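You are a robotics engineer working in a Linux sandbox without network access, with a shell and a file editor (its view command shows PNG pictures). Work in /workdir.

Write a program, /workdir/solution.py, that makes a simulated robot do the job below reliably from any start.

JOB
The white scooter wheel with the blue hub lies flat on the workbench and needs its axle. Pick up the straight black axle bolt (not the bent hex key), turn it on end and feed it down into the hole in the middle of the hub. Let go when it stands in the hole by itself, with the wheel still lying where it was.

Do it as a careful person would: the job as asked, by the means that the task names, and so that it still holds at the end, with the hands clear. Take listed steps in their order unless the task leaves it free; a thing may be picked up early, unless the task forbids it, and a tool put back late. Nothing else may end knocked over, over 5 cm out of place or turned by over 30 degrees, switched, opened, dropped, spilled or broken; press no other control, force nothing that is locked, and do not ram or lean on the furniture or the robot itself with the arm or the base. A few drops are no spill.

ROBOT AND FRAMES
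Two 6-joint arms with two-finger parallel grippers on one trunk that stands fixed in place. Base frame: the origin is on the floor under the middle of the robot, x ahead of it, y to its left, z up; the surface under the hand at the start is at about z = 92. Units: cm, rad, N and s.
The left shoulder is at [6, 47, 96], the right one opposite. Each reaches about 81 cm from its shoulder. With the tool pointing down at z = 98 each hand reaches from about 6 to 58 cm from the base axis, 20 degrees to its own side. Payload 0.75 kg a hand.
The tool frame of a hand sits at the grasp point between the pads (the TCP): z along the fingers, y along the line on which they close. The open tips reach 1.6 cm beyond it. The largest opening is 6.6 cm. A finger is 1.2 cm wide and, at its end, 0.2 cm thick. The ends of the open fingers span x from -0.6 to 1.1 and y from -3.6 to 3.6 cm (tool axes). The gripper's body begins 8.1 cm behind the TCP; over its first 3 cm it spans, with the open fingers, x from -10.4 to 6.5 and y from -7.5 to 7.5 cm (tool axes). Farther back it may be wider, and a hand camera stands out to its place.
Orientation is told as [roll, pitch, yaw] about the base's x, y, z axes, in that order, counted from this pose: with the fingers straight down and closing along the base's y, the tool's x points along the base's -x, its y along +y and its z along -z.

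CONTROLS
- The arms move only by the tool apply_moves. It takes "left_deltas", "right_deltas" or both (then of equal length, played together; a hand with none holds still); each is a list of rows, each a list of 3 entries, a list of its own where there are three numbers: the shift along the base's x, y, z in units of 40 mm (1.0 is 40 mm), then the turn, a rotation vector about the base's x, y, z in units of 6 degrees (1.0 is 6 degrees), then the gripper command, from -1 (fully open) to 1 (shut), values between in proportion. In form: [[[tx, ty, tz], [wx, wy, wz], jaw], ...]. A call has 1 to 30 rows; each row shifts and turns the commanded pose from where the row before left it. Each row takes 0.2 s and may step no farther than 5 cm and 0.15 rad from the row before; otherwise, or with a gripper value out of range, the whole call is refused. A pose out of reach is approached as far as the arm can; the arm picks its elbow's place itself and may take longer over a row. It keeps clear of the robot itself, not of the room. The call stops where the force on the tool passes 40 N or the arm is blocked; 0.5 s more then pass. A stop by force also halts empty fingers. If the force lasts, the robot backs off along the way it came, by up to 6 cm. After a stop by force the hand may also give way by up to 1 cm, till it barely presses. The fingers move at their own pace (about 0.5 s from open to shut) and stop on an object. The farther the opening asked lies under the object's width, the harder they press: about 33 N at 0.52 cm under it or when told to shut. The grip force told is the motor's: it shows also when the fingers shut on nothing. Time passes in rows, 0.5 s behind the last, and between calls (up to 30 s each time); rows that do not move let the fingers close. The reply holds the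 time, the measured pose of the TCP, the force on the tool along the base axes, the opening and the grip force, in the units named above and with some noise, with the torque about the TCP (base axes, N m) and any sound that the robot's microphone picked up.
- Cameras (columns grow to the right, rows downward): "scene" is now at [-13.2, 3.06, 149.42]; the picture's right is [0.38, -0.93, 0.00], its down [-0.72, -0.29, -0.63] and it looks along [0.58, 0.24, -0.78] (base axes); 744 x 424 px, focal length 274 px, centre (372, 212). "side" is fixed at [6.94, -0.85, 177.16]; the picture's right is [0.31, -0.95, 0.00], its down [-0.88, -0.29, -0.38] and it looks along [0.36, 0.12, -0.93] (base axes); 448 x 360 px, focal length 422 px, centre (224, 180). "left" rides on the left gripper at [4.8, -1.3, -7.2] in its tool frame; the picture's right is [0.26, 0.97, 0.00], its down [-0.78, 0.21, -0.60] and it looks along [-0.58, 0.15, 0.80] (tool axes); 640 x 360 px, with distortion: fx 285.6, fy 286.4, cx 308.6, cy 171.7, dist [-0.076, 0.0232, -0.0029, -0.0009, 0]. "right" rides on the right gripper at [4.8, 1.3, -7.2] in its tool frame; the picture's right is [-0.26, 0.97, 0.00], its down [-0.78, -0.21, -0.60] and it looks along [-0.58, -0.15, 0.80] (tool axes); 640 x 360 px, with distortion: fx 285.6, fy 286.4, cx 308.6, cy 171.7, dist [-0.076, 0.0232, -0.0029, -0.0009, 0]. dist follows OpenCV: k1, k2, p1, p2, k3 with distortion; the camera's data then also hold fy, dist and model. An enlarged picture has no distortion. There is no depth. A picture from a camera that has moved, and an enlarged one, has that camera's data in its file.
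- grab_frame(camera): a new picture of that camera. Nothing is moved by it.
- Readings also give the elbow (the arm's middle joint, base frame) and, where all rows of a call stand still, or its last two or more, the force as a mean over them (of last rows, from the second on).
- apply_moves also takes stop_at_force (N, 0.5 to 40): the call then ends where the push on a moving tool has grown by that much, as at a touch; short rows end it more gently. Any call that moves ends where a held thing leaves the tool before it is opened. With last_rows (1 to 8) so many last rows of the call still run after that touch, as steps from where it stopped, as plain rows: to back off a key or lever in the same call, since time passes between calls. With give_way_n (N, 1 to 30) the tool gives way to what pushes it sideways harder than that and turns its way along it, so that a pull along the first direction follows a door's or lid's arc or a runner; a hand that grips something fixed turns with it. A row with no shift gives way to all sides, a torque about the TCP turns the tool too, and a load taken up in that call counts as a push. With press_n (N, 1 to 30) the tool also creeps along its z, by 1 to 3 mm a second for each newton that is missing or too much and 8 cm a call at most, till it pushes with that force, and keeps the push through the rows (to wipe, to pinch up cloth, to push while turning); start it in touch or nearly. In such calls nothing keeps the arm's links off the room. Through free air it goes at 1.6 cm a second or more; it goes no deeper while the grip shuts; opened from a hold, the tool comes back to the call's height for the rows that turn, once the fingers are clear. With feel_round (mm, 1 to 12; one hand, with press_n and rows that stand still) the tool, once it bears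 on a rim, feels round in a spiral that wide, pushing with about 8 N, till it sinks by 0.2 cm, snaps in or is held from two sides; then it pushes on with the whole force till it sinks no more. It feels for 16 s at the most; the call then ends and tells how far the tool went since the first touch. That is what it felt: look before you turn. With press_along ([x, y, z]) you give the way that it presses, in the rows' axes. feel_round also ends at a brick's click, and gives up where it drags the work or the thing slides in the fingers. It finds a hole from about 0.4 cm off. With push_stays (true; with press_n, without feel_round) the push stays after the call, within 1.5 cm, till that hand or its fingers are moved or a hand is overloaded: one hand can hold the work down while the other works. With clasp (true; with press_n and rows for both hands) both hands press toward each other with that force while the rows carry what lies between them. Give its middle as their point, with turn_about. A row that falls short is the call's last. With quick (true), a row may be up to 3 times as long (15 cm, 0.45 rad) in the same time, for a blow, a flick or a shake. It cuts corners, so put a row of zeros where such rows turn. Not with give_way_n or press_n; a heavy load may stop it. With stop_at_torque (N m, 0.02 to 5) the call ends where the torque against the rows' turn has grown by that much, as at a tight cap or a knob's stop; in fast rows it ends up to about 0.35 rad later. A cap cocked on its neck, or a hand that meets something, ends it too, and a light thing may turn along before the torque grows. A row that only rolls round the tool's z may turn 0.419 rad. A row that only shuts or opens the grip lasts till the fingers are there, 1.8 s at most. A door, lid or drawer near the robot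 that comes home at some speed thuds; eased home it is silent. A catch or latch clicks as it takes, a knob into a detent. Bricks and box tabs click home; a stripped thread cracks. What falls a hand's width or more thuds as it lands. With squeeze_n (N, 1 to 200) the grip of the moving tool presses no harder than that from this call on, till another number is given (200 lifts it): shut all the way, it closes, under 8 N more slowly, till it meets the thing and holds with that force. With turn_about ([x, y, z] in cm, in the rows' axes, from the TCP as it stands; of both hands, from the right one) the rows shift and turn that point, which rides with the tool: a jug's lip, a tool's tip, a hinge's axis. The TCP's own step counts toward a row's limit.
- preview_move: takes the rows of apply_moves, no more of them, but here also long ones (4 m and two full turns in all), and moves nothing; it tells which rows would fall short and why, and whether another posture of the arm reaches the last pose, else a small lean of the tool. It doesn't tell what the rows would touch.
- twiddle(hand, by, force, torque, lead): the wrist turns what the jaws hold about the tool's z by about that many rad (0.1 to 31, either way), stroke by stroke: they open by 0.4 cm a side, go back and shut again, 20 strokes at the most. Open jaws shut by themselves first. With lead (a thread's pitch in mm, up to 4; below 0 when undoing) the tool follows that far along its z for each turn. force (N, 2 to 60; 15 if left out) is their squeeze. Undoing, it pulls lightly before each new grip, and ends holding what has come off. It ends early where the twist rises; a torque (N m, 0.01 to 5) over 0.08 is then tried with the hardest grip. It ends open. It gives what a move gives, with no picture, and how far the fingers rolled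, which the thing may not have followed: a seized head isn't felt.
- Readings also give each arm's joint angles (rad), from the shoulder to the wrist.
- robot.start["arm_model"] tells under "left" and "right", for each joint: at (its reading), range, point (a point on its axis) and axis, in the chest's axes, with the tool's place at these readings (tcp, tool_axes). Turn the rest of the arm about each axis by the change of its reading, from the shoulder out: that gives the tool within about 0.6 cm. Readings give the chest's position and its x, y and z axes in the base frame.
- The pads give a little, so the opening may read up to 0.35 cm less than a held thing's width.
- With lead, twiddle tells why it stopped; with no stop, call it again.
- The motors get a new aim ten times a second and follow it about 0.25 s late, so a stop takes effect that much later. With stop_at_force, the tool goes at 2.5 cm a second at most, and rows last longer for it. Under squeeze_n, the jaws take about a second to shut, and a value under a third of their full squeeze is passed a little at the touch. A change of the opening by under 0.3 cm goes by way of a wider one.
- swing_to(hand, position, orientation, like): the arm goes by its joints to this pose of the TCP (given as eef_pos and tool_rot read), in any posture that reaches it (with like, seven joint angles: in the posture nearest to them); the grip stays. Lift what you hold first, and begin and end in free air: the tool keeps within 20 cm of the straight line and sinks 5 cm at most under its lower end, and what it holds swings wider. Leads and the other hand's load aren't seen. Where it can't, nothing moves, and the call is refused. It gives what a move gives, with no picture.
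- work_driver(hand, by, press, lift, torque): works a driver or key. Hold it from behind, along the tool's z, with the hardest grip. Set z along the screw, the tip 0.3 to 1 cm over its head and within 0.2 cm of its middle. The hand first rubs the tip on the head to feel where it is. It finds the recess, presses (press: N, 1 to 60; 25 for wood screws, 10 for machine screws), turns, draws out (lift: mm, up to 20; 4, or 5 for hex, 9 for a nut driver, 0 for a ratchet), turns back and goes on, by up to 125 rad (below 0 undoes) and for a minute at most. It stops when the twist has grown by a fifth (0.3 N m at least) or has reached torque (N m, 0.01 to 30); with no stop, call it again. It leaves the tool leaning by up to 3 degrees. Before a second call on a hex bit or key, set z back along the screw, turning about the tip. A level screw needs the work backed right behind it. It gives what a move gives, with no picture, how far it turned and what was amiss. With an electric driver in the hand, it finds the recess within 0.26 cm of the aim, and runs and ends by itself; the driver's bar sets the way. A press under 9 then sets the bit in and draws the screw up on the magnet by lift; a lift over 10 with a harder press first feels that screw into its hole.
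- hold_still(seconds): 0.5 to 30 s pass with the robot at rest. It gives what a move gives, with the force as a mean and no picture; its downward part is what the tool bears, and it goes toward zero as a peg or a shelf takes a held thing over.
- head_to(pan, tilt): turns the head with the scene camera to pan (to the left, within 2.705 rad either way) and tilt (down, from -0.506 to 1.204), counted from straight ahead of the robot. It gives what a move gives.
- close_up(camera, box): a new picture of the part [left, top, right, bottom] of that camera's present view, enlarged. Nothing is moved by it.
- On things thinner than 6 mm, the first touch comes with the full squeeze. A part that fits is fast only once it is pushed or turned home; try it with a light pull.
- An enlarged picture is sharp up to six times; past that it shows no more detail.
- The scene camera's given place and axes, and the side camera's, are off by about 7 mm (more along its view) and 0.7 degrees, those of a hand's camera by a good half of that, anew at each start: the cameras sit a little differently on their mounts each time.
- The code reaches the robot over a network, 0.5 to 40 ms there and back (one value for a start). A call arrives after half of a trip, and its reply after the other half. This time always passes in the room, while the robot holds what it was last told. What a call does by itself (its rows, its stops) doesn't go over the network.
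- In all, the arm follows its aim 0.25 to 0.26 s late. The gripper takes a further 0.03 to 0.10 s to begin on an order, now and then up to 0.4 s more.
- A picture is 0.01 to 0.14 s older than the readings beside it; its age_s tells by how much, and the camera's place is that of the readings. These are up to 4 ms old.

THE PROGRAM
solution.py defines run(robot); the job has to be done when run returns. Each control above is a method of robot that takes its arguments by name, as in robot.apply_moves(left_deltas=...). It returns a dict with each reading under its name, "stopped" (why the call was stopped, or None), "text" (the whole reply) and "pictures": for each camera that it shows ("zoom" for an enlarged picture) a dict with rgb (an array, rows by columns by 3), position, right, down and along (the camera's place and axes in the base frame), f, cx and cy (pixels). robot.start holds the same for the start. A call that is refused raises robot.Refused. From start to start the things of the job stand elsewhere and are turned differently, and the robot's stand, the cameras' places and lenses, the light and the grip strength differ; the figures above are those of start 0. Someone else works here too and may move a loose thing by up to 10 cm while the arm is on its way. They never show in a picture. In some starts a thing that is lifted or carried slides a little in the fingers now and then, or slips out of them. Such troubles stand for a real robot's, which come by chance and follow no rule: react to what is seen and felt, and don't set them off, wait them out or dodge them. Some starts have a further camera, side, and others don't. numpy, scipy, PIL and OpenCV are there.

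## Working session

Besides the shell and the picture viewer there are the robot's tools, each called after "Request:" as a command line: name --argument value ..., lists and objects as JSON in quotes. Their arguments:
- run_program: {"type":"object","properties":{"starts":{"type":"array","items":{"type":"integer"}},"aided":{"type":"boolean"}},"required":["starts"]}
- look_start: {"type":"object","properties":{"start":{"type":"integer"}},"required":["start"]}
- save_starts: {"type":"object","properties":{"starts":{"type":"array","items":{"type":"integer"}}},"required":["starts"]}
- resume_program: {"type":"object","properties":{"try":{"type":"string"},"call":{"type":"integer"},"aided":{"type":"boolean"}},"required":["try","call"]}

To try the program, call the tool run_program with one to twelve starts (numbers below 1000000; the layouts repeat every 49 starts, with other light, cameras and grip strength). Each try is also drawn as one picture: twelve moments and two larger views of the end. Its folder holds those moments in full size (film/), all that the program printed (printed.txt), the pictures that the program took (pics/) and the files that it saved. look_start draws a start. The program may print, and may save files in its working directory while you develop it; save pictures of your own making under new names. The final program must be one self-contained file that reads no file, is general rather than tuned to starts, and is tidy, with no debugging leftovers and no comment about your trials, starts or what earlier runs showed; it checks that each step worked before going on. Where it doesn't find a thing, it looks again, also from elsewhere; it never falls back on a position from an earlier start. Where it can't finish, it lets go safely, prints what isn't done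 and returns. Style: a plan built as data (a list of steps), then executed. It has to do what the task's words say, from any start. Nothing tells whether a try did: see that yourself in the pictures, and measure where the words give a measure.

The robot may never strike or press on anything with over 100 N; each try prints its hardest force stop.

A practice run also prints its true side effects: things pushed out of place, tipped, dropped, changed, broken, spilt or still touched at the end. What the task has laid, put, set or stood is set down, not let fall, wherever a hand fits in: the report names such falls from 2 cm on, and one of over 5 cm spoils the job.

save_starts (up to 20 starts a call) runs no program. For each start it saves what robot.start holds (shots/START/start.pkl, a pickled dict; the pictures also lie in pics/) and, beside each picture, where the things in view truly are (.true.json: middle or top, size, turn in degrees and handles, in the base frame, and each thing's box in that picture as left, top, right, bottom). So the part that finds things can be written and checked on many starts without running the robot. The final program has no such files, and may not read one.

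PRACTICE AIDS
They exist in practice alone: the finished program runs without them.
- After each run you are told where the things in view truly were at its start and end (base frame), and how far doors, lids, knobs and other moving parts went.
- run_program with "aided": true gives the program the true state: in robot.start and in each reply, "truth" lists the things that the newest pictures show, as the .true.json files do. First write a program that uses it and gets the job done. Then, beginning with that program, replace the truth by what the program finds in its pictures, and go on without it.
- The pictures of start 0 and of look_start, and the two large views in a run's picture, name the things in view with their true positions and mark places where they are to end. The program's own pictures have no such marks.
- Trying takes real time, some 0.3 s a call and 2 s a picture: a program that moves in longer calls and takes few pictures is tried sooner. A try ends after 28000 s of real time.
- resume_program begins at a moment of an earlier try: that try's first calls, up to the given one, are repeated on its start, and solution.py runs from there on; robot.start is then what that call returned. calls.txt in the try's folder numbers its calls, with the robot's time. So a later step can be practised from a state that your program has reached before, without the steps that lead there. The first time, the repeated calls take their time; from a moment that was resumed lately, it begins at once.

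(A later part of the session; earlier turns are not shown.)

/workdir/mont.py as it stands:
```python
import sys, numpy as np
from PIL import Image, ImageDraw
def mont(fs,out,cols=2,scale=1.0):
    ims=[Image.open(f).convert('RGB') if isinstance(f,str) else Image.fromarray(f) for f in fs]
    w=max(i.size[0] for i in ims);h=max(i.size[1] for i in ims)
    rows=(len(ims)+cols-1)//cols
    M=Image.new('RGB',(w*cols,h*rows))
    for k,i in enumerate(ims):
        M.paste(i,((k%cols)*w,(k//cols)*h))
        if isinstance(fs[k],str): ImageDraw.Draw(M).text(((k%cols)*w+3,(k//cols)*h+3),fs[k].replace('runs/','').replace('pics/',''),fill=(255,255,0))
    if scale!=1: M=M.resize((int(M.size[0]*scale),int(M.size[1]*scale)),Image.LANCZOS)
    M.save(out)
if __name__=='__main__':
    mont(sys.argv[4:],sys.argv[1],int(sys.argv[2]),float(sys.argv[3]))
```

```bash
cd /workdir; grep -v -E "register|dark_width" runs/009_start4/printed.txt | sed -n '8,75p' | cut -c1-200
```

```text
    5 fit_lying_bolt  -> B(mid [56.86 41.71 92.55] tip [57.1  45.1  92.43] az 86.0 lean 88.0) 0.41 | true (([51.8, -10.4, 92.6], -41.0, 1), [55.0, 2.0, 93.2])
    5 fit_lying_bolt  -> B(mid [50.42 -9.67 92.55] tip [ 52.97 -11.91  92.43] az -41.3 lean 88.0) 0.60 | true (([51.8, -10.4, 92.6], -41.0, 1), [55.0, 2.0, 93.2])
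    6 fit_lying_bolt  -> B(mid [50.27 -9.78 92.55] tip [ 52.82 -12.03  92.43] az -41.5 lean 88.0) 0.54 | true (([51.8, -10.4, 92.6], -41.0, 1), [55.0, 2.0, 93.2])
[6 t=6.9] plan 
[6 t=6.9] aim_at_bolt right G(180,90,10)
      . 7 right 17 P([48.04 -9.16 97.45] [-41.4  90.2   8.4]) aim- [0.14 0.18 0.37] w 6.6 F [-20.3, -19.1, -8.5]
     go right P([48.   -9.02 98.07] [-41.5  90.   10. ]) miss [ 0.04 -0.14 -0.62] [-1.   1.2  0.1] calls 1 w 6.6
    8 fit_lying_bolt  -> B(mid [ 51.91 -10.17  92.3 ] tip [ 54.52 -12.34  92.18] az -39.6 lean 88.0) 0.54 | true (([51.8, -10.4, 92.6], -41.0, 1), [55.0, 2.0, 93.2])
      . 9 right 1 P([49.69 -9.26 97.73] [-39.9  89.7  10.1]) aim- [ 0.14 -0.1   0.5 ] w 6.6 F [3.4, 3.1, 5.3]
     go right P([49.62 -9.49 97.83] [-39.6  90.   10. ]) miss [ 0.07  0.23 -0.1 ] [-0.1 -0.3 -0.4] calls 1 w 6.6
    10 fit_lying_bolt  -> B(mid [ 51.87 -10.26  92.35] tip [ 54.5  -12.42  92.23] az -39.4 lean 88.0) 0.59 | true (([51.8, -10.4, 92.6], -41.0, 1), [55.0, 2.0, 93.2])
[10 t=15.5] grip right G(180,90,10)
      . 11 right 3 P([49.73 -9.27 97.69] [-39.8  90.   10.2]) aim- [ 0.1  -0.09  0.54] w 2.8 F [-13.7, -11.4, -3.2]
      . 12 right 2 P([ 51.78 -10.23  95.87] [-39.4  89.5  10.8]) aim- [ 0.18 -0.16  0.11] w 2.8 F [3.8, 4.7, 7.0]
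      . 13 right 1 P([ 51.75 -10.48  95.48] [-39.5  90.1  10.2]) aim- [ 0.03 -0.16 -0.03] w 2.8 F [2.2, 2.5, 5.9]
     go right P([ 51.72 -10.4   95.38] [-39.4  90.   10. ]) miss [ 0.03 -0.08  0.1 ] [ 0.2 -0.  -0.1] calls 2 w 2.8
      . 14 right 1 P([ 51.64 -10.65  93.87] [-39.3  90.1   9.4]) aim- [-0.05  0.06 -0.36] w 2.86 F [16.8, 12.0, 18.4]
      . 15 right 1 P([ 51.68 -10.6   93.89] [-39.3  89.9   9.6]) aim- [0.21 0.43 0.2 ] w 2.96 F [-4.8, -5.0, 10.9]
      . 16 right 1 P([ 51.81 -10.37  93.91] [-39.3  89.8  10.1]) aim- [0.06 0.48 0.28] w 2.85 F [-23.0, -20.3, -1.0]
     go right P([ 51.72 -10.4   93.98] [-39.4  90.   10. ]) miss [ 0.09  0.03 -0.07] [-0.1 -0.2  0. ] calls 3 w 2.85
      . 17 right 1 P([ 51.84 -10.31  93.92] [-39.3  89.8  10.7]) aim- [-0.24  0.25  1.71] w 2.78 F [25.9, 18.3, 7.7]
      . 18 right 1 P([ 51.58 -10.34  93.91] [-39.3  90.2  10. ]) aim- [-0.04  0.24 -0.15] w 2.78 F [-15.5, -13.1, 1.2]
      . 19 right 3 P([ 51.54 -10.31  93.73] [-39.4  90.4   9.8]) aim- [0.   0.21 0.03] w 0.59 F [-13.3, -12.2, 0.7]
      . 20 right 3 P([ 51.55 -10.23  98.44] [-39.4  90.6   9.3]) aim- [0.04 0.19 0.6 ] w 0.59 F [-26.3, -20.3, -9.6]
     go right P([ 51.54 -10.31  99.  ] [-39.4  90.4   9.8]) miss [ 0.01  0.08 -0.56] [-0.3  0.5  0. ] calls 1 w 0.59
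[20 t=25.2] lay_down right G(180,90,10) B(mid [36.   -6.   92.55] tip [38.6  -8.19 92.55] az -40.0 lean 90.0)
      . 21 right 7 P([35.71 -6.3  98.02] [-39.9  90.1   9.6]) aim- [-0.1  -0.11  1.98] w 0.59 F [13.8, 19.0, 3.4]
     go right P([35.85 -6.13 98.23] [-40.  90.  10.]) miss [-0.14 -0.17 -0.21] [-0.2  0.3  0.1] calls 1 w 0.59
      . 22 right 2 P([35.78 -6.2  95.16] [-40.   90.   10.3]) aim- [ 0.02  0.03 -0.25] w 0.59 F [1.8, 1.7, 5.4]
     go right P([35.85 -6.13 94.73] [-40.  90.  10.]) miss [-0.07 -0.07  0.43] [ 0.2 -0.2  0. ] calls 1 w 0.59
      . 23 right 1 P([35.77 -6.16 94.79] [-40.   90.    9.8]) aim- [0.22 0.23 0.36] w 0.59 F [-12.3, -16.9, -3.5]
      . 24 right 1 P([35.92 -5.98 94.69] [-40.   90.   10.3]) aim- [ 0.03 -0.1  -0.17] w 0.59 F [1.3, 3.6, 6.1]
      . 25 right 1 P([35.78 -6.17 94.23] [-39.9  90.   10. ]) aim- [ 0.1  -0.06  0.08] w 0.59 F [2.9, 4.9, 5.9]
      . 26 right 1 P([35.75 -6.22 94.09] [-40.3  89.9   9.9]) aim- [0.19 0.02 0.03] w 0.59 F [-1.8, -3.0, 2.7]
      . 27 right 1 P([35.77 -6.13 93.75] [-40.   90.2   9.7]) aim- [0.2  0.07 0.17] w 0.59 F [-1.3, -0.6, 3.5]
      . 28 right 1 P([35.98 -6.05 93.77] [-39.8  89.8  10.3]) aim- [ 0.14 -0.07 -0.05] w 0.59 F [1.8, 2.5, 6.1]
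      . 29 right 1 P([36.01 -6.05 93.72] [-40.   89.8  10.4]) aim- [-0.09 -0.1  -0.2 ] w 0.59 F [9.0, 10.2, 13.8]
      . 30 right 3 P([36.17 -5.89 93.93] [-40.2  89.7  11. ]) aim- [-0.25 -0.26 -0.41] w 2.75 F [3.1, 2.6, 1.2]
      . 31 right 3 P([35.78 -6.04 98.26] [-40.3  90.3   9.5]) aim- [ 0.18 -0.01  2.58] w 2.75 F [-0.8, -0.6, -9.9]
      . 32 right 1 P([36.23 -5.99 99.14] [-40.1  89.4  11.1]) aim- [0.27 0.13 2.5 ] w 2.75 F [0.8, 0.9, -7.1]
     go right P([36.17 -5.89 99.  ] [-40.2  89.7  11. ]) miss [ 0.06 -0.1   0.14] [-0.1 -0.3  0. ] calls 2 w 2.75
[32 t=37.5] park right
      . 33 right 16 P([ 25.66 -39.84 116.3 ] [ 0.3 87.6  0.7]) aim- [-0.23 -0.37  0.57] w 6.59 F [1.1, 1.5, -8.7]
     go right P([ 26. -40. 116.] [-0. 90.  0.]) miss [-0.34  0.16  0.3 ] [ 0.7 -2.4  0.3] calls 1 w 6.59
[33 t=41.2] find_bolt_again left
[33 t=41.2] survey 
    36 fit_lying_bolt  -> B(mid [56.9  41.65 92.54] tip [57.08 45.05 92.42] az 86.9 lean 88.0) 0.41 | true (([36.2, -6.4, 92.5], -40.0, 30), [55.0, 2.0, 93.2])
    36 fit_lying_bolt  -> B(mid [35.31 -5.62 92.55] tip [37.91 -7.8  92.43] az -39.9 lean 88.0) 0.62 | true (([36.2, -6.4, 92.5], -40.0, 30), [55.0, 2.0, 93.2])
    37 fit_lying_bolt  -> B(mid [35.29 -5.64 92.55] tip [37.88 -7.83 92.43] az -40.3 lean 88.0) 0.63 | true (([36.2, -6.4, 92.5], -40.0, 30), [55.0, 2.0, 93.2])
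[37 t=42.2] aim_at_bolt left G(0,116,0)
      . 39 left 39 P([33.96 -5.23 96.53] [139.8 113.7  -2.1]) aim- [ 0.24 -0.78  0.08] w 6.58 F [-9.2, 21.3, -3.8]
      . 40 left 1 P([34.93 -5.59 97.35] [139.5 115.6  -0.3]) aim- [ 0.44 -0.36  2.97] w 6.58 F [0.6, -2.1, -8.2]
     go left P([34.99 -5.38 98.01] [139.7 116.    0. ]) miss [-0.06 -0.21 -0.66] [ 0.4  0.1 -0.2] calls 3 w 6.58
    41 fit_lying_bolt  -> B(mid [35.57 -7.67 93.46] tip [38.1  -9.94 93.34] az -41.9 lean 88.0) 0.74 | true (([36.2, -6.4, 92.5], -40.0, 30), [55.0, 2.0, 93.2])
      . 42 left 1 P([35.48 -7.29 99.65] [138.1 116.4   0.1]) aim- [ 0.1  -0.54  0.04] w 6.58 F [-10.7, 24.0, -7.9]
     go left P([35.28 -7.41 98.92] [138.1 116.    0. ]) miss [0.2  0.12 0.73] [-0.4 -0.2  0.1] calls 1 w 6.58
    43 fit_lying_bolt  -> B(mid [35.84 -7.82 93.28] tip [ 38.39 -10.07  93.16] az -41.4 lean 88.0) 0.75 | true (([36.2, -6.4, 92.5], -40.0, 30), [55.0, 2.0, 93.2])
[43 t=54.9] grip left G(0,116,0)
      . 44 left 3 P([35.42 -7.4  99.67] [137.9 116.4   0.1]) aim- [ 0.16 -0.43  0.02] w 2.79 F [-8.1, 17.9, -3.8]
      . 45 left 2 P([34.57 -6.68 95.67] [138.5 115.6   0.1]) aim- [ 0.13 -0.23  2.3 ] w 2.79 F [12.2, -27.3, 1.5]
      . 46 left 1 P([34.61 -6.6  96.1 ] [138.6 115.8  -0.3]) aim- [ 0.18 -0.45  2.92] w 2.79 F [0.7, 0.1, -8.1]
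     go left P([34.61 -6.73 96.24] [138.6 116.    0. ]) miss [ 0.    0.13 -0.14] [ 0.3 -0.   0. ] calls 2 w 2.79
      . 47 left 1 P([34.63 -6.86 95.34] [138.7 116.7   0.1]) aim- [ 0.1  -0.25 -0.24] w 2.79 F [3.8, -5.5, 5.8]
      . 48 left 1 P([34.45 -6.76 95.04] [138.8 116.2   0.3]) aim- [ 0.14 -0.12 -0.53] w 2.79 F [-0.6, -1.2, 3.7]
     go left P([34.61 -6.73 94.84] [138.6 116.    0. ]) miss [-0.16 -0.03  0.2 ] [-0.3  0.   0.2] calls 2 w 2.79
      . 49 left 1 P([34.65 -6.56 94.69] [138.3 115.5  -0.2]) aim- [ 0.39 -0.48  0.16] w 2.79 F [-10.3, 19.5, -2.4]
      . 50 left 1 P([34.75 -6.72 94.52] [138.6 116.2   0.2]) aim- [ 0.06 -0.4  -0.32] w 2.79 F [3.2, -5.3, 6.2]
      . 51 left 1 P([34.59 -6.84 94.43] [138.8 116.3   0.2]) aim- [ 0.08 -0.29 -0.44] w 2.79 F [2.3, -4.3, 5.9]
```

```bash
cd /workdir; grep -E "^\[|fit_|SETB" runs/009_start5/printed.txt | cut -c1-250;  grep -E "fit_lying" runs/009_start[1-8]/printed.txt | sed 's/tip \[[^]]*\]//; s/lean 88.0//; s/runs.009_//; s/printed.txt//' | cut -c1-150
```

```text
[None t=None] park left
[1 t=2.9] park right
[2 t=6.0] survey 
    5 fit_lying_bolt  -> B(mid [ 67.08 -56.58  92.55] tip [ 67.48 -59.95  92.43] az -83.2 lean 88.0) 0.46 | true (([42.6, -4.4, 92.6], 33.0, 1), [50.0, 12.0, 93.2])
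    5 fit_lying_bolt  -> B(mid [41.19 -4.24 92.55] tip [44.01 -2.34 92.43] az 34.0 lean 88.0) 0.72 | true (([42.6, -4.4, 92.6], 33.0, 1), [50.0, 12.0, 93.2])
    5 fit_lying_bolt  -> B(mid [20.02 10.05 92.55] tip [20.17 13.45 92.43] az 87.5 lean 88.0) 0.56 | true (([42.6, -4.4, 92.6], 33.0, 1), [50.0, 12.0, 93.2])
    6 fit_lying_bolt  -> B(mid [41.16 -4.25 92.55] tip [43.97 -2.34 92.43] az 34.2 lean 88.0) 0.87 | true (([42.6, -4.4, 92.6], 33.0, 1), [50.0, 12.0, 93.2])
[6 t=7.2] plan 
[6 t=7.2] aim_at_bolt right G(0,116,0)
    10 fit_lying_bolt  -> B(mid [41.74 -3.35 93.53] tip [44.58 -1.49 93.41] az 33.2 lean 88.0) 0.61 | true (([42.6, -4.4, 92.6], 33.0, 1), [50.0, 12.0, 93.2])
    12 fit_lying_bolt  -> B(mid [41.71 -3.23 93.54] tip [44.55 -1.36 93.42] az 33.4 lean 88.0) 0.60 | true (([42.6, -4.4, 92.6], 33.0, 1), [50.0, 12.0, 93.2])
[12 t=20.2] grip right G(0,116,0)
[23 t=30.8] turn_on_end right 1.25
[26 t=38.0] watch left P([ 44.99  26.75 102.8 ] [-83.6  56.   -0. ])
[28 t=41.6] line_up right left 1.25
    30 fit_upright_bolt B(mid [48.88 12.09 99.89] tip [48.87 12.08 96.49] az -147.3 lean 0.2) -> B(mid [47.1  12.75 98.  ] tip [47.   12.37 94.62] az -103.8 lean 6.7) [0.66 0.58] | true (([48.4, 12.5, 98.1], -101.0, 82), [50.0, 12.0, 93.2])
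    34 fit_upright_bolt B(mid [48.63 12.21 98.66] tip [48.62 12.22 95.26] az 137.3 lean 0.2) -> B(mid [48.24 12.48 98.66] tip [48.21 12.36 95.26] az -103.2 lean 2.1) [0.68 0.57] | true (([49.5, 12.1, 98.8], -123.0, 89), [50.0, 12.0, 93.2])
    37 fit_upright_bolt B(mid [48.74 12.13 98.77] tip [48.75 12.11 95.37] az -65.3 lean 0.4) -> B(mid [48.59 12.07 98.86] tip [48.65 12.23 95.47] az 71.0 lean 2.9) [0.67 0.62] | true (([49.9, 11.8, 99.0], 88.0, 91), [50.0, 12.0, 93.2])
    43 fit_upright_bolt B(mid [48.74 12.23 98.78] tip [48.74 12.24 95.38] az 71.4 lean 0.2) -> B(mid [48.99 12.12 98.71] tip [48.98 12.08 95.31] az -106.7 lean 0.7) [0.66 0.57] | true (([50.3, 11.9, 98.8], -109.0, 88), [50.0, 12.0, 93.2])
    46 fit_upright_bolt B(mid [48.64 12.11 98.67] tip [48.65 12.1  95.27] az -55.3 lean 0.3) -> B(mid [48.55 12.16 98.59] tip [48.47 12.16 95.19] az -175.5 lean 1.4) [0.66 0.6 ] | true (([49.8, 11.9, 98.8], -109.0, 89), [50.0, 12.0, 93.2])
[46 t=51.8] feed right left 1.25
    54 fit_upright_bolt B(mid [48.64 12.2  97.12] tip [48.64 12.21 93.72] az 83.4 lean 0.2) -> B(mid [48.51 12.34 97.35] tip [48.57 12.39 93.95] az 39.2 lean 1.4) [0.6  0.57] | true (([49.8, 12.0, 97.5], -34.0, 90), [50.0, 12.0, 93.2])
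SETBACK: the bolt has not gone down into the hole.
[54 t=57.3] park left
start1/:    5 fit_lying_bolt  -> B(mid [39.48 12.86 92.55]  az -179.8 ) 0.66 | true (([39.0, 13.2, 92.6], -180.0, 1), [50.0, 17.0, 93.2])
start1/:    6 fit_lying_bolt  -> B(mid [39.43 12.83 92.55]  az -179.5 ) 0.70 | true (([39.0, 13.2, 92.6], -180.0, 1), [50.0, 17.0, 93.2])
start1/:    9 fit_lying_bolt  -> B(mid [39.14  8.86 93.94]  az 157.6 ) 0.16 | true (([37.9, 21.1, 92.5], -167.0, 30), [50.0, 17.0, 93.2])
start1/:    14 fit_lying_bolt  -> B(mid [38.34 20.6  92.55]  az -166.8 ) 0.72 | true (([37.9, 21.1, 92.5], -167.0, 30), [50.0, 17.0, 93.2])
start1/:    15 fit_lying_bolt  -> B(mid [38.3  20.59 92.55]  az -166.6 ) 0.77 | true (([37.9, 21.1, 92.5], -167.0, 30), [50.0, 17.0, 93.2])
start1/:    17 fit_lying_bolt  -> B(mid [37.58 21.59 93.29]  az -161.5 ) 0.69 | true (([37.9, 21.1, 92.5], -167.0, 30), [50.0, 17.0, 93.2])
start1/:    19 fit_lying_bolt  -> B(mid [37.54 21.68 93.12]  az -161.2 ) 0.69 | true (([37.9, 21.1, 92.5], -167.0, 30), [50.0, 17.0, 93.2])
start2/:    5 fit_lying_bolt  -> B(mid [44.11 -1.32 92.55]  az -52.2 ) 0.61 | true (([44.5, -1.9, 92.6], -52.0, 1), [55.0, 2.0, 93.2])
start2/:    6 fit_lying_bolt  -> B(mid [43.93 -1.38 92.55]  az -51.6 ) 0.61 | true (([44.5, -1.9, 92.6], -52.0, 1), [55.0, 2.0, 93.2])
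start2/:    9 fit_lying_bolt  -> B(mid [44.54 -2.28 92.53]  az -52.1 ) 0.62 | true (([44.5, -1.9, 92.6], -52.0, 1), [55.0, 2.0, 93.2])
start2/:    33 fit_lying_bolt  -> B(mid [38.93  1.06 92.55]  az -81.0 ) 0.70 | true (([39.5, 0.5, 92.5], -80.0, 30), [55.0, 2.0, 93.2])
start2/:    34 fit_lying_bolt  -> B(mid [38.83  1.02 92.55]  az -79.7 ) 0.80 | true (([39.5, 0.5, 92.5], -80.0, 30), [55.0, 2.0, 93.2])
start2/:    37 fit_lying_bolt  -> B(mid [39.36  0.3  92.76]  az -80.9 ) 0.67 | true (([39.5, 0.5, 92.5], -80.0, 30), [55.0, 2.0, 93.2])
start3/:    5 fit_lying_bolt  -> B(mid [48.26 -4.69 92.55]  az 52.3 ) 0.52 | true (([49.8, -3.8, 92.6], 52.0, 1), [55.0, 22.0, 93.2])
start3/:    6 fit_lying_bolt  -> B(mid [48.25 -4.75 92.55]  az 52.0 ) 0.77 | true (([49.8, -3.8, 92.6], 52.0, 1), [55.0, 22.0, 93.2])
start3/:    9 fit_lying_bolt  -> B(mid [49.97 -3.37 92.  ]  az 56.5 ) 0.62 | true (([49.8, -3.8, 92.6], 52.0, 1), [55.0, 22.0, 93.2])
start3/:    11 fit_lying_bolt  -> B(mid [49.94 -3.48 91.94]  az 56.2 ) 0.60 | true (([49.8, -3.8, 92.6], 52.0, 1), [55.0, 22.0, 93.2])
start3/:    33 fit_lying_bolt  -> B(mid [37.67  4.51 92.55]  az 17.7 ) 0.61 | true (([38.7, 5.4, 92.5], 18.0, 30), [55.0, 22.0, 93.2])
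start3/:    34 fit_lying_bolt  -> B(mid [37.64  4.51 92.55]  az 17.8 ) 0.77 | true (([38.7, 5.4, 92.5], 18.0, 30), [55.0, 22.0, 93.2])
start3/:    37 fit_lying_bolt  -> B(mid [37.97  5.88 91.96]  az 18.0 ) 0.60 | true (([38.7, 5.4, 92.5], 18.0, 30), [55.0, 22.0, 93.2])
start3/:    39 fit_lying_bolt  -> B(mid [38.08  5.94 91.91]  az 18.6 ) 0.63 | true (([38.7, 5.4, 92.5], 18.0, 30), [55.0, 22.0, 93.2])
start4/:    5 fit_lying_bolt  -> B(mid [56.86 41.71 92.55]  az 86.0 ) 0.41 | true (([51.8, -10.4, 92.6], -41.0, 1), [55.0, 2.0, 93.2])
start4/:    5 fit_lying_bolt  -> B(mid [50.42 -9.67 92.55]  az -41.3 ) 0.60 | true (([51.8, -10.4, 92.6], -41.0, 1), [55.0, 2.0, 93.2])
start4/:    6 fit_lying_bolt  -> B(mid [50.27 -9.78 92.55]  az -41.5 ) 0.54 | true (([51.8, -10.4, 92.6], -41.0, 1), [55.0, 2.0, 93.2])
start4/:    8 fit_lying_bolt  -> B(mid [ 51.91 -10.17  92.3 ]  az -39.6 ) 0.54 | true (([51.8, -10.4, 92.6], -41.0, 1), [55.0, 2.0, 93.2])
start4/:    10 fit_lying_bolt  -> B(mid [ 51.87 -10.26  92.35]  az -39.4 ) 0.59 | true (([51.8, -10.4, 92.6], -41.0, 1), [55.0, 2.0, 93.2])
start4/:    36 fit_lying_bolt  -> B(mid [56.9  41.65 92.54]  az 86.9 ) 0.41 | true (([36.2, -6.4, 92.5], -40.0, 30), [55.0, 2.0, 93.2])
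start4/:    36 fit_lying_bolt  -> B(mid [35.31 -5.62 92.55]  az -39.9 ) 0.62 | true (([36.2, -6.4, 92.5], -40.0, 30), [55.0, 2.0, 93.2])
start4/:    37 fit_lying_bolt  -> B(mid [35.29 -5.64 92.55]  az -40.3 ) 0.63 | true (([36.2, -6.4, 92.5], -40.0, 30), [55.0, 2.0, 93.2])
start4/:    41 fit_lying_bolt  -> B(mid [35.57 -7.67 93.46]  az -41.9 ) 0.74 | true (([36.2, -6.4, 92.5], -40.0, 30), [55.0, 2.0, 93.2])
start4/:    43 fit_lying_bolt  -> B(mid [35.84 -7.82 93.28]  az -41.4 ) 0.75 | true (([36.2, -6.4, 92.5], -40.0, 30), [55.0, 2.0, 93.2])
start5/:    5 fit_lying_bolt  -> B(mid [ 67.08 -56.58  92.55]  az -83.2 ) 0.46 | true (([42.6, -4.4, 92.6], 33.0, 1), [50.0, 12.0, 93.2])
start5/:    5 fit_lying_bolt  -> B(mid [41.19 -4.24 92.55]  az 34.0 ) 0.72 | true (([42.6, -4.4, 92.6], 33.0, 1), [50.0, 12.0, 93.2])
start5/:    5 fit_lying_bolt  -> B(mid [20.02 10.05 92.55]  az 87.5 ) 0.56 | true (([42.6, -4.4, 92.6], 33.0, 1), [50.0, 12.0, 93.2])
start5/:    6 fit_lying_bolt  -> B(mid [41.16 -4.25 92.55]  az 34.2 ) 0.87 | true (([42.6, -4.4, 92.6], 33.0, 1), [50.0, 12.0, 93.2])
start5/:    10 fit_lying_bolt  -> B(mid [41.74 -3.35 93.53]  az 33.2 ) 0.61 | true (([42.6, -4.4, 92.6], 33.0, 1), [50.0, 12.0, 93.2])
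start5/:    12 fit_lying_bolt  -> B(mid [41.71 -3.23 93.54]  az 33.4 ) 0.60 | true (([42.6, -4.4, 92.6], 33.0, 1), [50.0, 12.0, 93.2])
start6/:    5 fit_lying_bolt  -> B(mid [52.46 38.32 92.55]  az 85.3 ) 0.41 | true (([40.6, -26.1, 92.6], -59.0, 1), [50.0, -3.0, 93.2])
start6/:    5 fit_lying_bolt  -> B(mid [ 40.03 -25.87  92.55]  az -58.6 ) 0.55 | true (([40.6, -26.1, 92.6], -59.0, 1), [50.0, -3.0, 93.2])
start6/:    5 fit_lying_bolt  -> B(mid [20.65  2.81 92.55]  az 87.6 ) 0.49 | true (([40.6, -26.1, 92.6], -59.0, 1), [50.0, -3.0, 93.2])
start6/:    6 fit_lying_bolt  -> B(mid [ 39.85 -25.89  92.55]  az -58.4 ) 0.63 | true (([40.6, -26.1, 92.6], -59.0, 1), [50.0, -3.0, 93.2])
start6/:    9 fit_lying_bolt  -> B(mid [ 40.52 -26.74  92.73]  az -55.3 ) 0.71 | true (([40.6, -26.1, 92.6], -59.0, 1), [50.0, -3.0, 93.2])
start7/:    5 fit_lying_bolt  -> B(mid [40.07  2.01 92.55]  az -19.1 ) 0.54 | true (([40.4, 2.4, 92.6], -19.0, 1), [55.0, 12.0, 93.2])
start7/:    6 fit_lying_bolt  -> B(mid [40.09  1.99 92.55]  az -19.5 ) 0.55 | true (([40.4, 2.4, 92.6], -19.0, 1), [55.0, 12.0, 93.2])
start7/:    10 fit_lying_bolt  -> B(mid [40.76  2.38 92.88]  az -19.1 ) 0.66 | true (([40.4, 2.4, 92.6], -19.0, 1), [55.0, 12.0, 93.2])
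start8/:    5 fit_lying_bolt  -> B(mid [32.53  0.9  92.55]  az 165.6 ) 0.64 | true (([31.8, 1.3, 92.6], 166.0, 1), [50.0, 12.0, 93.2])
start8/:    5 fit_lying_bolt  -> B(mid [21.78  9.48 92.55]  az 87.7 ) 0.51 | true (([31.8, 1.3, 92.6], 166.0, 1), [50.0, 12.0, 93.2])
start8/:    6 fit_lying_bolt  -> B(mid [32.55  0.89 92.55]  az 166.0 ) 0.65 | true (([31.8, 1.3, 92.6], 166.0, 1), [50.0, 12.0, 93.2])
start8/:    9 fit_lying_bolt  -> B(mid [31.87  1.37 92.32]  az 165.9 ) 0.68 | true (([31.8, 1.3, 92.6], 166.0, 1), [50.0, 12.0, 93.2])
start8/:    34 fit_lying_bolt  -> B(mid [33.71 11.33 92.55]  az 178.7 ) 0.69 | true (([33.0, 11.7, 92.5], 180.0, 30), [50.0, 12.0, 93.2])
start8/:    34 fit_lying_bolt  -> B(mid [21.78  9.38 92.55]  az -89.7 ) 0.51 | true (([33.0, 11.7, 92.5], 180.0, 30), [50.0, 12.0, 93.2])
start8/:    35 fit_lying_bolt  -> B(mid [33.75 11.31 92.55]  az 179.0 ) 0.72 | true (([33.0, 11.7, 92.5], 180.0, 30), [50.0, 12.0, 93.2])
start8/:    38 fit_lying_bolt  -> B(mid [33.02 11.74 92.73]  az 178.6 ) 0.69 | true (([33.0, 11.7, 92.5], 180.0, 30), [50.0, 12.0, 93.2])
```

```bash
cd /workdir; grep -v -E "dark_width" runs/009_start4/printed.txt | sed -n '76,128p' | cut -c1-230 | sed 's/| true $//; s/fit_upright_bolt B([^)]*)/FIT/'
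```

```text
      . 52 left 1 P([34.53 -6.82 94.27] [138.4 116.1   0.1]) aim- [ 0.08 -0.24 -0.5 ] w 2.79 F [-1.0, 1.8, 3.7]
      . 53 left 1 P([34.5  -6.79 94.15] [138.4 116.    0.1]) aim- [ 0.18 -0.18 -0.58] w 2.79 F [5.2, -14.9, 12.5]
      . 54 left 1 P([34.49 -6.79 94.16] [138.6 116.1  -0.2]) aim- [ 0.37 -0.08 -0.77] w 2.8 F [-0.5, -2.5, 9.4]
      . 55 left 1 P([34.5  -6.79 94.15] [138.5 116.3   0. ]) aim- [ 0.56  0.03 -0.98] w 2.79 F [1.2, -8.1, 13.9]
      . 56 left 3 P([34.44 -6.83 94.12] [138.4 116.3   0.4]) aim- [ 0.62  0.07 -0.95] w 0.66 F [-5.7, 9.3, 4.4]
      . 57 left 2 P([34.83 -6.55 98.75] [138.7 115.5   0. ]) aim- [ 0.3  -0.3   1.98] w 0.66 F [-3.7, 8.4, -8.8]
     go left P([34.44 -6.83 99.  ] [138.4 116.3   0.4]) miss [ 0.39  0.28 -0.25] [0.8 0.4 0.3] calls 1 w 0.66
[57 t=67.6] turn_on_end left -1.45
      . 58 left 2 P([ 35.02  -6.61 101.64] [138.8 115.4  -0.3]) aim- [ 0.21 -0.41  0.12] w 0.66 F [-13.0, 26.2, -9.5]
     go left P([ 34.83  -6.55 101.98] [138.7 115.5   0. ]) miss [ 0.19 -0.06 -0.34] [ 0.3 -0.1  0.1] calls 1 w 0.66
      . 59 left 25 P([ 53.69   4.17 101.51] [-81.   28.3  -0.6]) aim- [ 0.42 -0.23 -0.1 ] w 0.66 F [-4.4, 2.0, 3.0]
      . 60 left 1 P([ 53.55   3.43 102.11] [-82.7  27.9   0. ]) aim- [ 0.14 -0.51  0.25] w 0.66 F [-21.3, 12.3, -2.4]
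     go left P([ 53.38   3.39 101.98] [-82.8  28.    0. ]) miss [0.17 0.04 0.13] [-0.1 -0.   0.1] calls 2 w 0.66
[60 t=74.7] watch right P([ 52.02 -12.35 103.11] [92.2 56.   0. ])
      . 61 right 17 P([ 52.72 -13.35 102.01] [91.1 55.5  0.4]) aim- [0.09 0.33 0.55] w 6.59 F [-23.3, -11.1, -8.1]
      . 62 right 1 P([ 52.12 -12.3  103.09] [92.7 55.8  0.2]) aim- [-0.    0.19  0.51] w 6.59 F [-24.3, -13.5, -9.0]
     go right P([ 52.02 -12.35 103.11] [92.2 56.   0. ]) miss [ 0.1   0.05 -0.02] [0.2 0.2 0.5] calls 2 w 6.59
[63 t=79.4] line_up left right -1.45
    64 register [53.5   2.49 92.  ] -> [53.51  2.5  92.  ] 
    65 register [53.5   2.49 92.  ] -> [54.86  2.93 92.  ] 
    65 FIT -> B(mid [ 52.23   3.09 100.77] tip [52.05  3.26 97.38] az 135.9 lean 4.2) [0.74 0.64] | true (([53.8, 2.7, 100.9], 122.0, 87), [55.0,
      . 66 left 1 P([ 54.67   2.86 100.12] [-82.7  25.    2.5]) aim- [ 0.32 -0.2  -0.33] w 0.66 F [3.2, -1.2, 5.5]
     go left P([ 54.75   2.9  100.09] [-82.8  24.6   2.6]) miss [-0.08 -0.04  0.03] [0.3 0.1 0.1] calls 1 w 0.66
    67 register [53.5   2.49 92.  ] -> [53.52  2.5  92.  ] 
    68 register [53.5   2.49 92.  ] -> [54.86  2.9  92.  ] 
    68 FIT -> B(mid [53.5   2.49 98.87] tip [53.48  2.47 95.47] az -136.4 lean 0.3) [0.74 0.57] | true (([55.0, 2.0, 98.9], 79.0, 89), [55.0, 2.0, 9
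[68 t=81.2] feed left right -1.45
      . 69 left 1 P([54.71  2.87 98.87] [-82.7  24.8   2.7]) aim- [ 0.27 -0.2  -0.37] w 0.66 F [3.2, -1.7, 5.8]
     go left P([54.66  2.86 98.85] [-82.8  25.2   2.8]) miss [0.05 0.01 0.02] [-0.3  0.1  0.1] calls 1 w 0.66
      . 70 left 1 P([54.76  2.93 98.55] [-82.7  25.3   3.1]) aim- [ 0.17 -0.24 -0.31] w 0.66 F [1.9, 0.4, 5.1]
      . 71 left 1 P([54.7   2.92 98.32] [-82.7  25.2   2.9]) aim- [ 0.13 -0.33 -0.22] w 0.66 F [2.4, -2.6, 4.3]
      . 72 left 1 P([54.69  2.9  98.06] [-82.8  25.3   2.6]) aim- [ 0.1  -0.37 -0.16] w 0.66 F [-1.8, 2.4, 4.7]
      . 73 left 1 P([54.71  2.89 97.92] [-82.8  25.2   2.7]) aim- [ 0.05 -0.4  -0.23] w 0.66 F [0.7, 0.2, 4.8]
      . 74 left 1 P([54.69  2.85 97.78] [-82.9  25.2   2.9]) aim- [ 0.03 -0.39 -0.3 ] w 0.66 F [4.0, -1.6, 5.5]
      . 75 left 1 P([54.58  2.9  97.39] [-82.9  25.2   2.7]) aim- [ 0.11 -0.43 -0.11] w 0.66 F [5.9, -1.4, 3.9]
      . 76 left 1 P([54.57  2.89 97.1 ] [-82.9  25.4   2.5]) aim- [ 0.2  -0.46 -0.02] w 0.66 F [-10.7, 7.0, 3.1]
      . 77 left 1 P([54.72  2.85 97.04] [-82.5  24.9   3. ]) aim- [ 0.14 -0.44 -0.17] w 0.66 F [1.5, 0.8, 4.7]
      . 78 left 1 P([54.66  2.81 96.92] [-82.7  25.2   3.2]) aim- [ 0.19 -0.52  0.25] w 0.66 F [-20.5, 12.1, -0.2]
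      . 79 left 1 P([54.56  2.76 96.81] [-83.2  25.3   3. ]) aim- [ 0.3  -0.46  0.22] w 0.66 F [-20.3, 12.0, 1.3]
      . 80 left 1 P([54.63  2.78 96.65] [-83.1  24.8   2.8]) aim- [ 0.28 -0.22 -0.39] w 0.66 F [3.1, -0.9, 5.3]
      . 81 left 1 P([54.71  2.86 96.41] [-82.9  25.2   2.9]) aim- [ 0.22 -0.19 -0.41] w 0.66 F [3.6, -2.1, 5.5]
      . 82 left 1 P([54.74  2.87 96.39] [-82.6  25.2   2.6]) aim- [ 0.15 -0.23 -0.53] w 0.66 F [-1.2, 2.0, 6.2]
      . 83 left 1 P([54.76  2.85 96.38] [-82.5  25.    2.4]) aim- [ 0.05 -0.22 -0.73] w 0.66 F [6.9, -3.3, 7.5]
    84 register [53.5   2.49 92.  ] -> [53.51  2.51 92.  ] 
    85 register [53.5   2.49 92.  ] -> [54.89  2.88 92.  ] 
    85 FIT -> B(mid [53.57  2.4  95.34] tip [53.61  2.35 91.94] az -50.6 lean 1.1) [0.5  0.42] | true (([55.1, 2.0, 95.4], 67.0, 89), [55.0, 2.0, 9
[85 t=93.0] let_go left
      . 86 left 3 P([54.68  2.99 95.87] [-82.6  25.3   2.8]) aim- [ 0.13 -0.36 -0.22] w 1.55 F [0.3, 1.1, 3.7]
      . 87 left 3 P([54.67  2.99 95.83] [-82.5  25.3   2.8]) aim- [ 0.14 -0.36 -0.18] w 6.53 F [0.4, 0.6, 3.3]
      . 88 left 2 P([54.31  4.67 97.45] [-83.2  25.5   2.5]) aim- [ 0.01 -0.01  2.41] w 6.53 F [21.2, -12.3, -5.3]
     go left P([54.41  4.97 97.83] [-82.5  25.3   2.8]) miss [-0.1  -0.3  -0.38] [ 0.1  0.3 -0.7] calls 1 w 6.53
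      . 89 left 3 P([ 53.89   8.54 102.64] [-83.   25.2   2.6]) aim- [-0.27  0.13  2.1 ] w 6.53 F [21.0, -9.9, -2.8]
     go left P([ 53.79   8.64 102.45] [-83.2  25.5   2.5]) miss [ 0.1  -0.1   0.19] [-0.3 -0.2  0.1] calls 1 w 6.53
```

```bash
cd /workdir; f=$(ls runs/009_start4/pics/*zoom.png | tail -4 | head -2); g=$(ls runs/009_start7/pics/*zoom.png | tail -4 | head -2); python3 mont.py /tmp/m.png 2 1.0 $f $g
```

```text
(no output)
```

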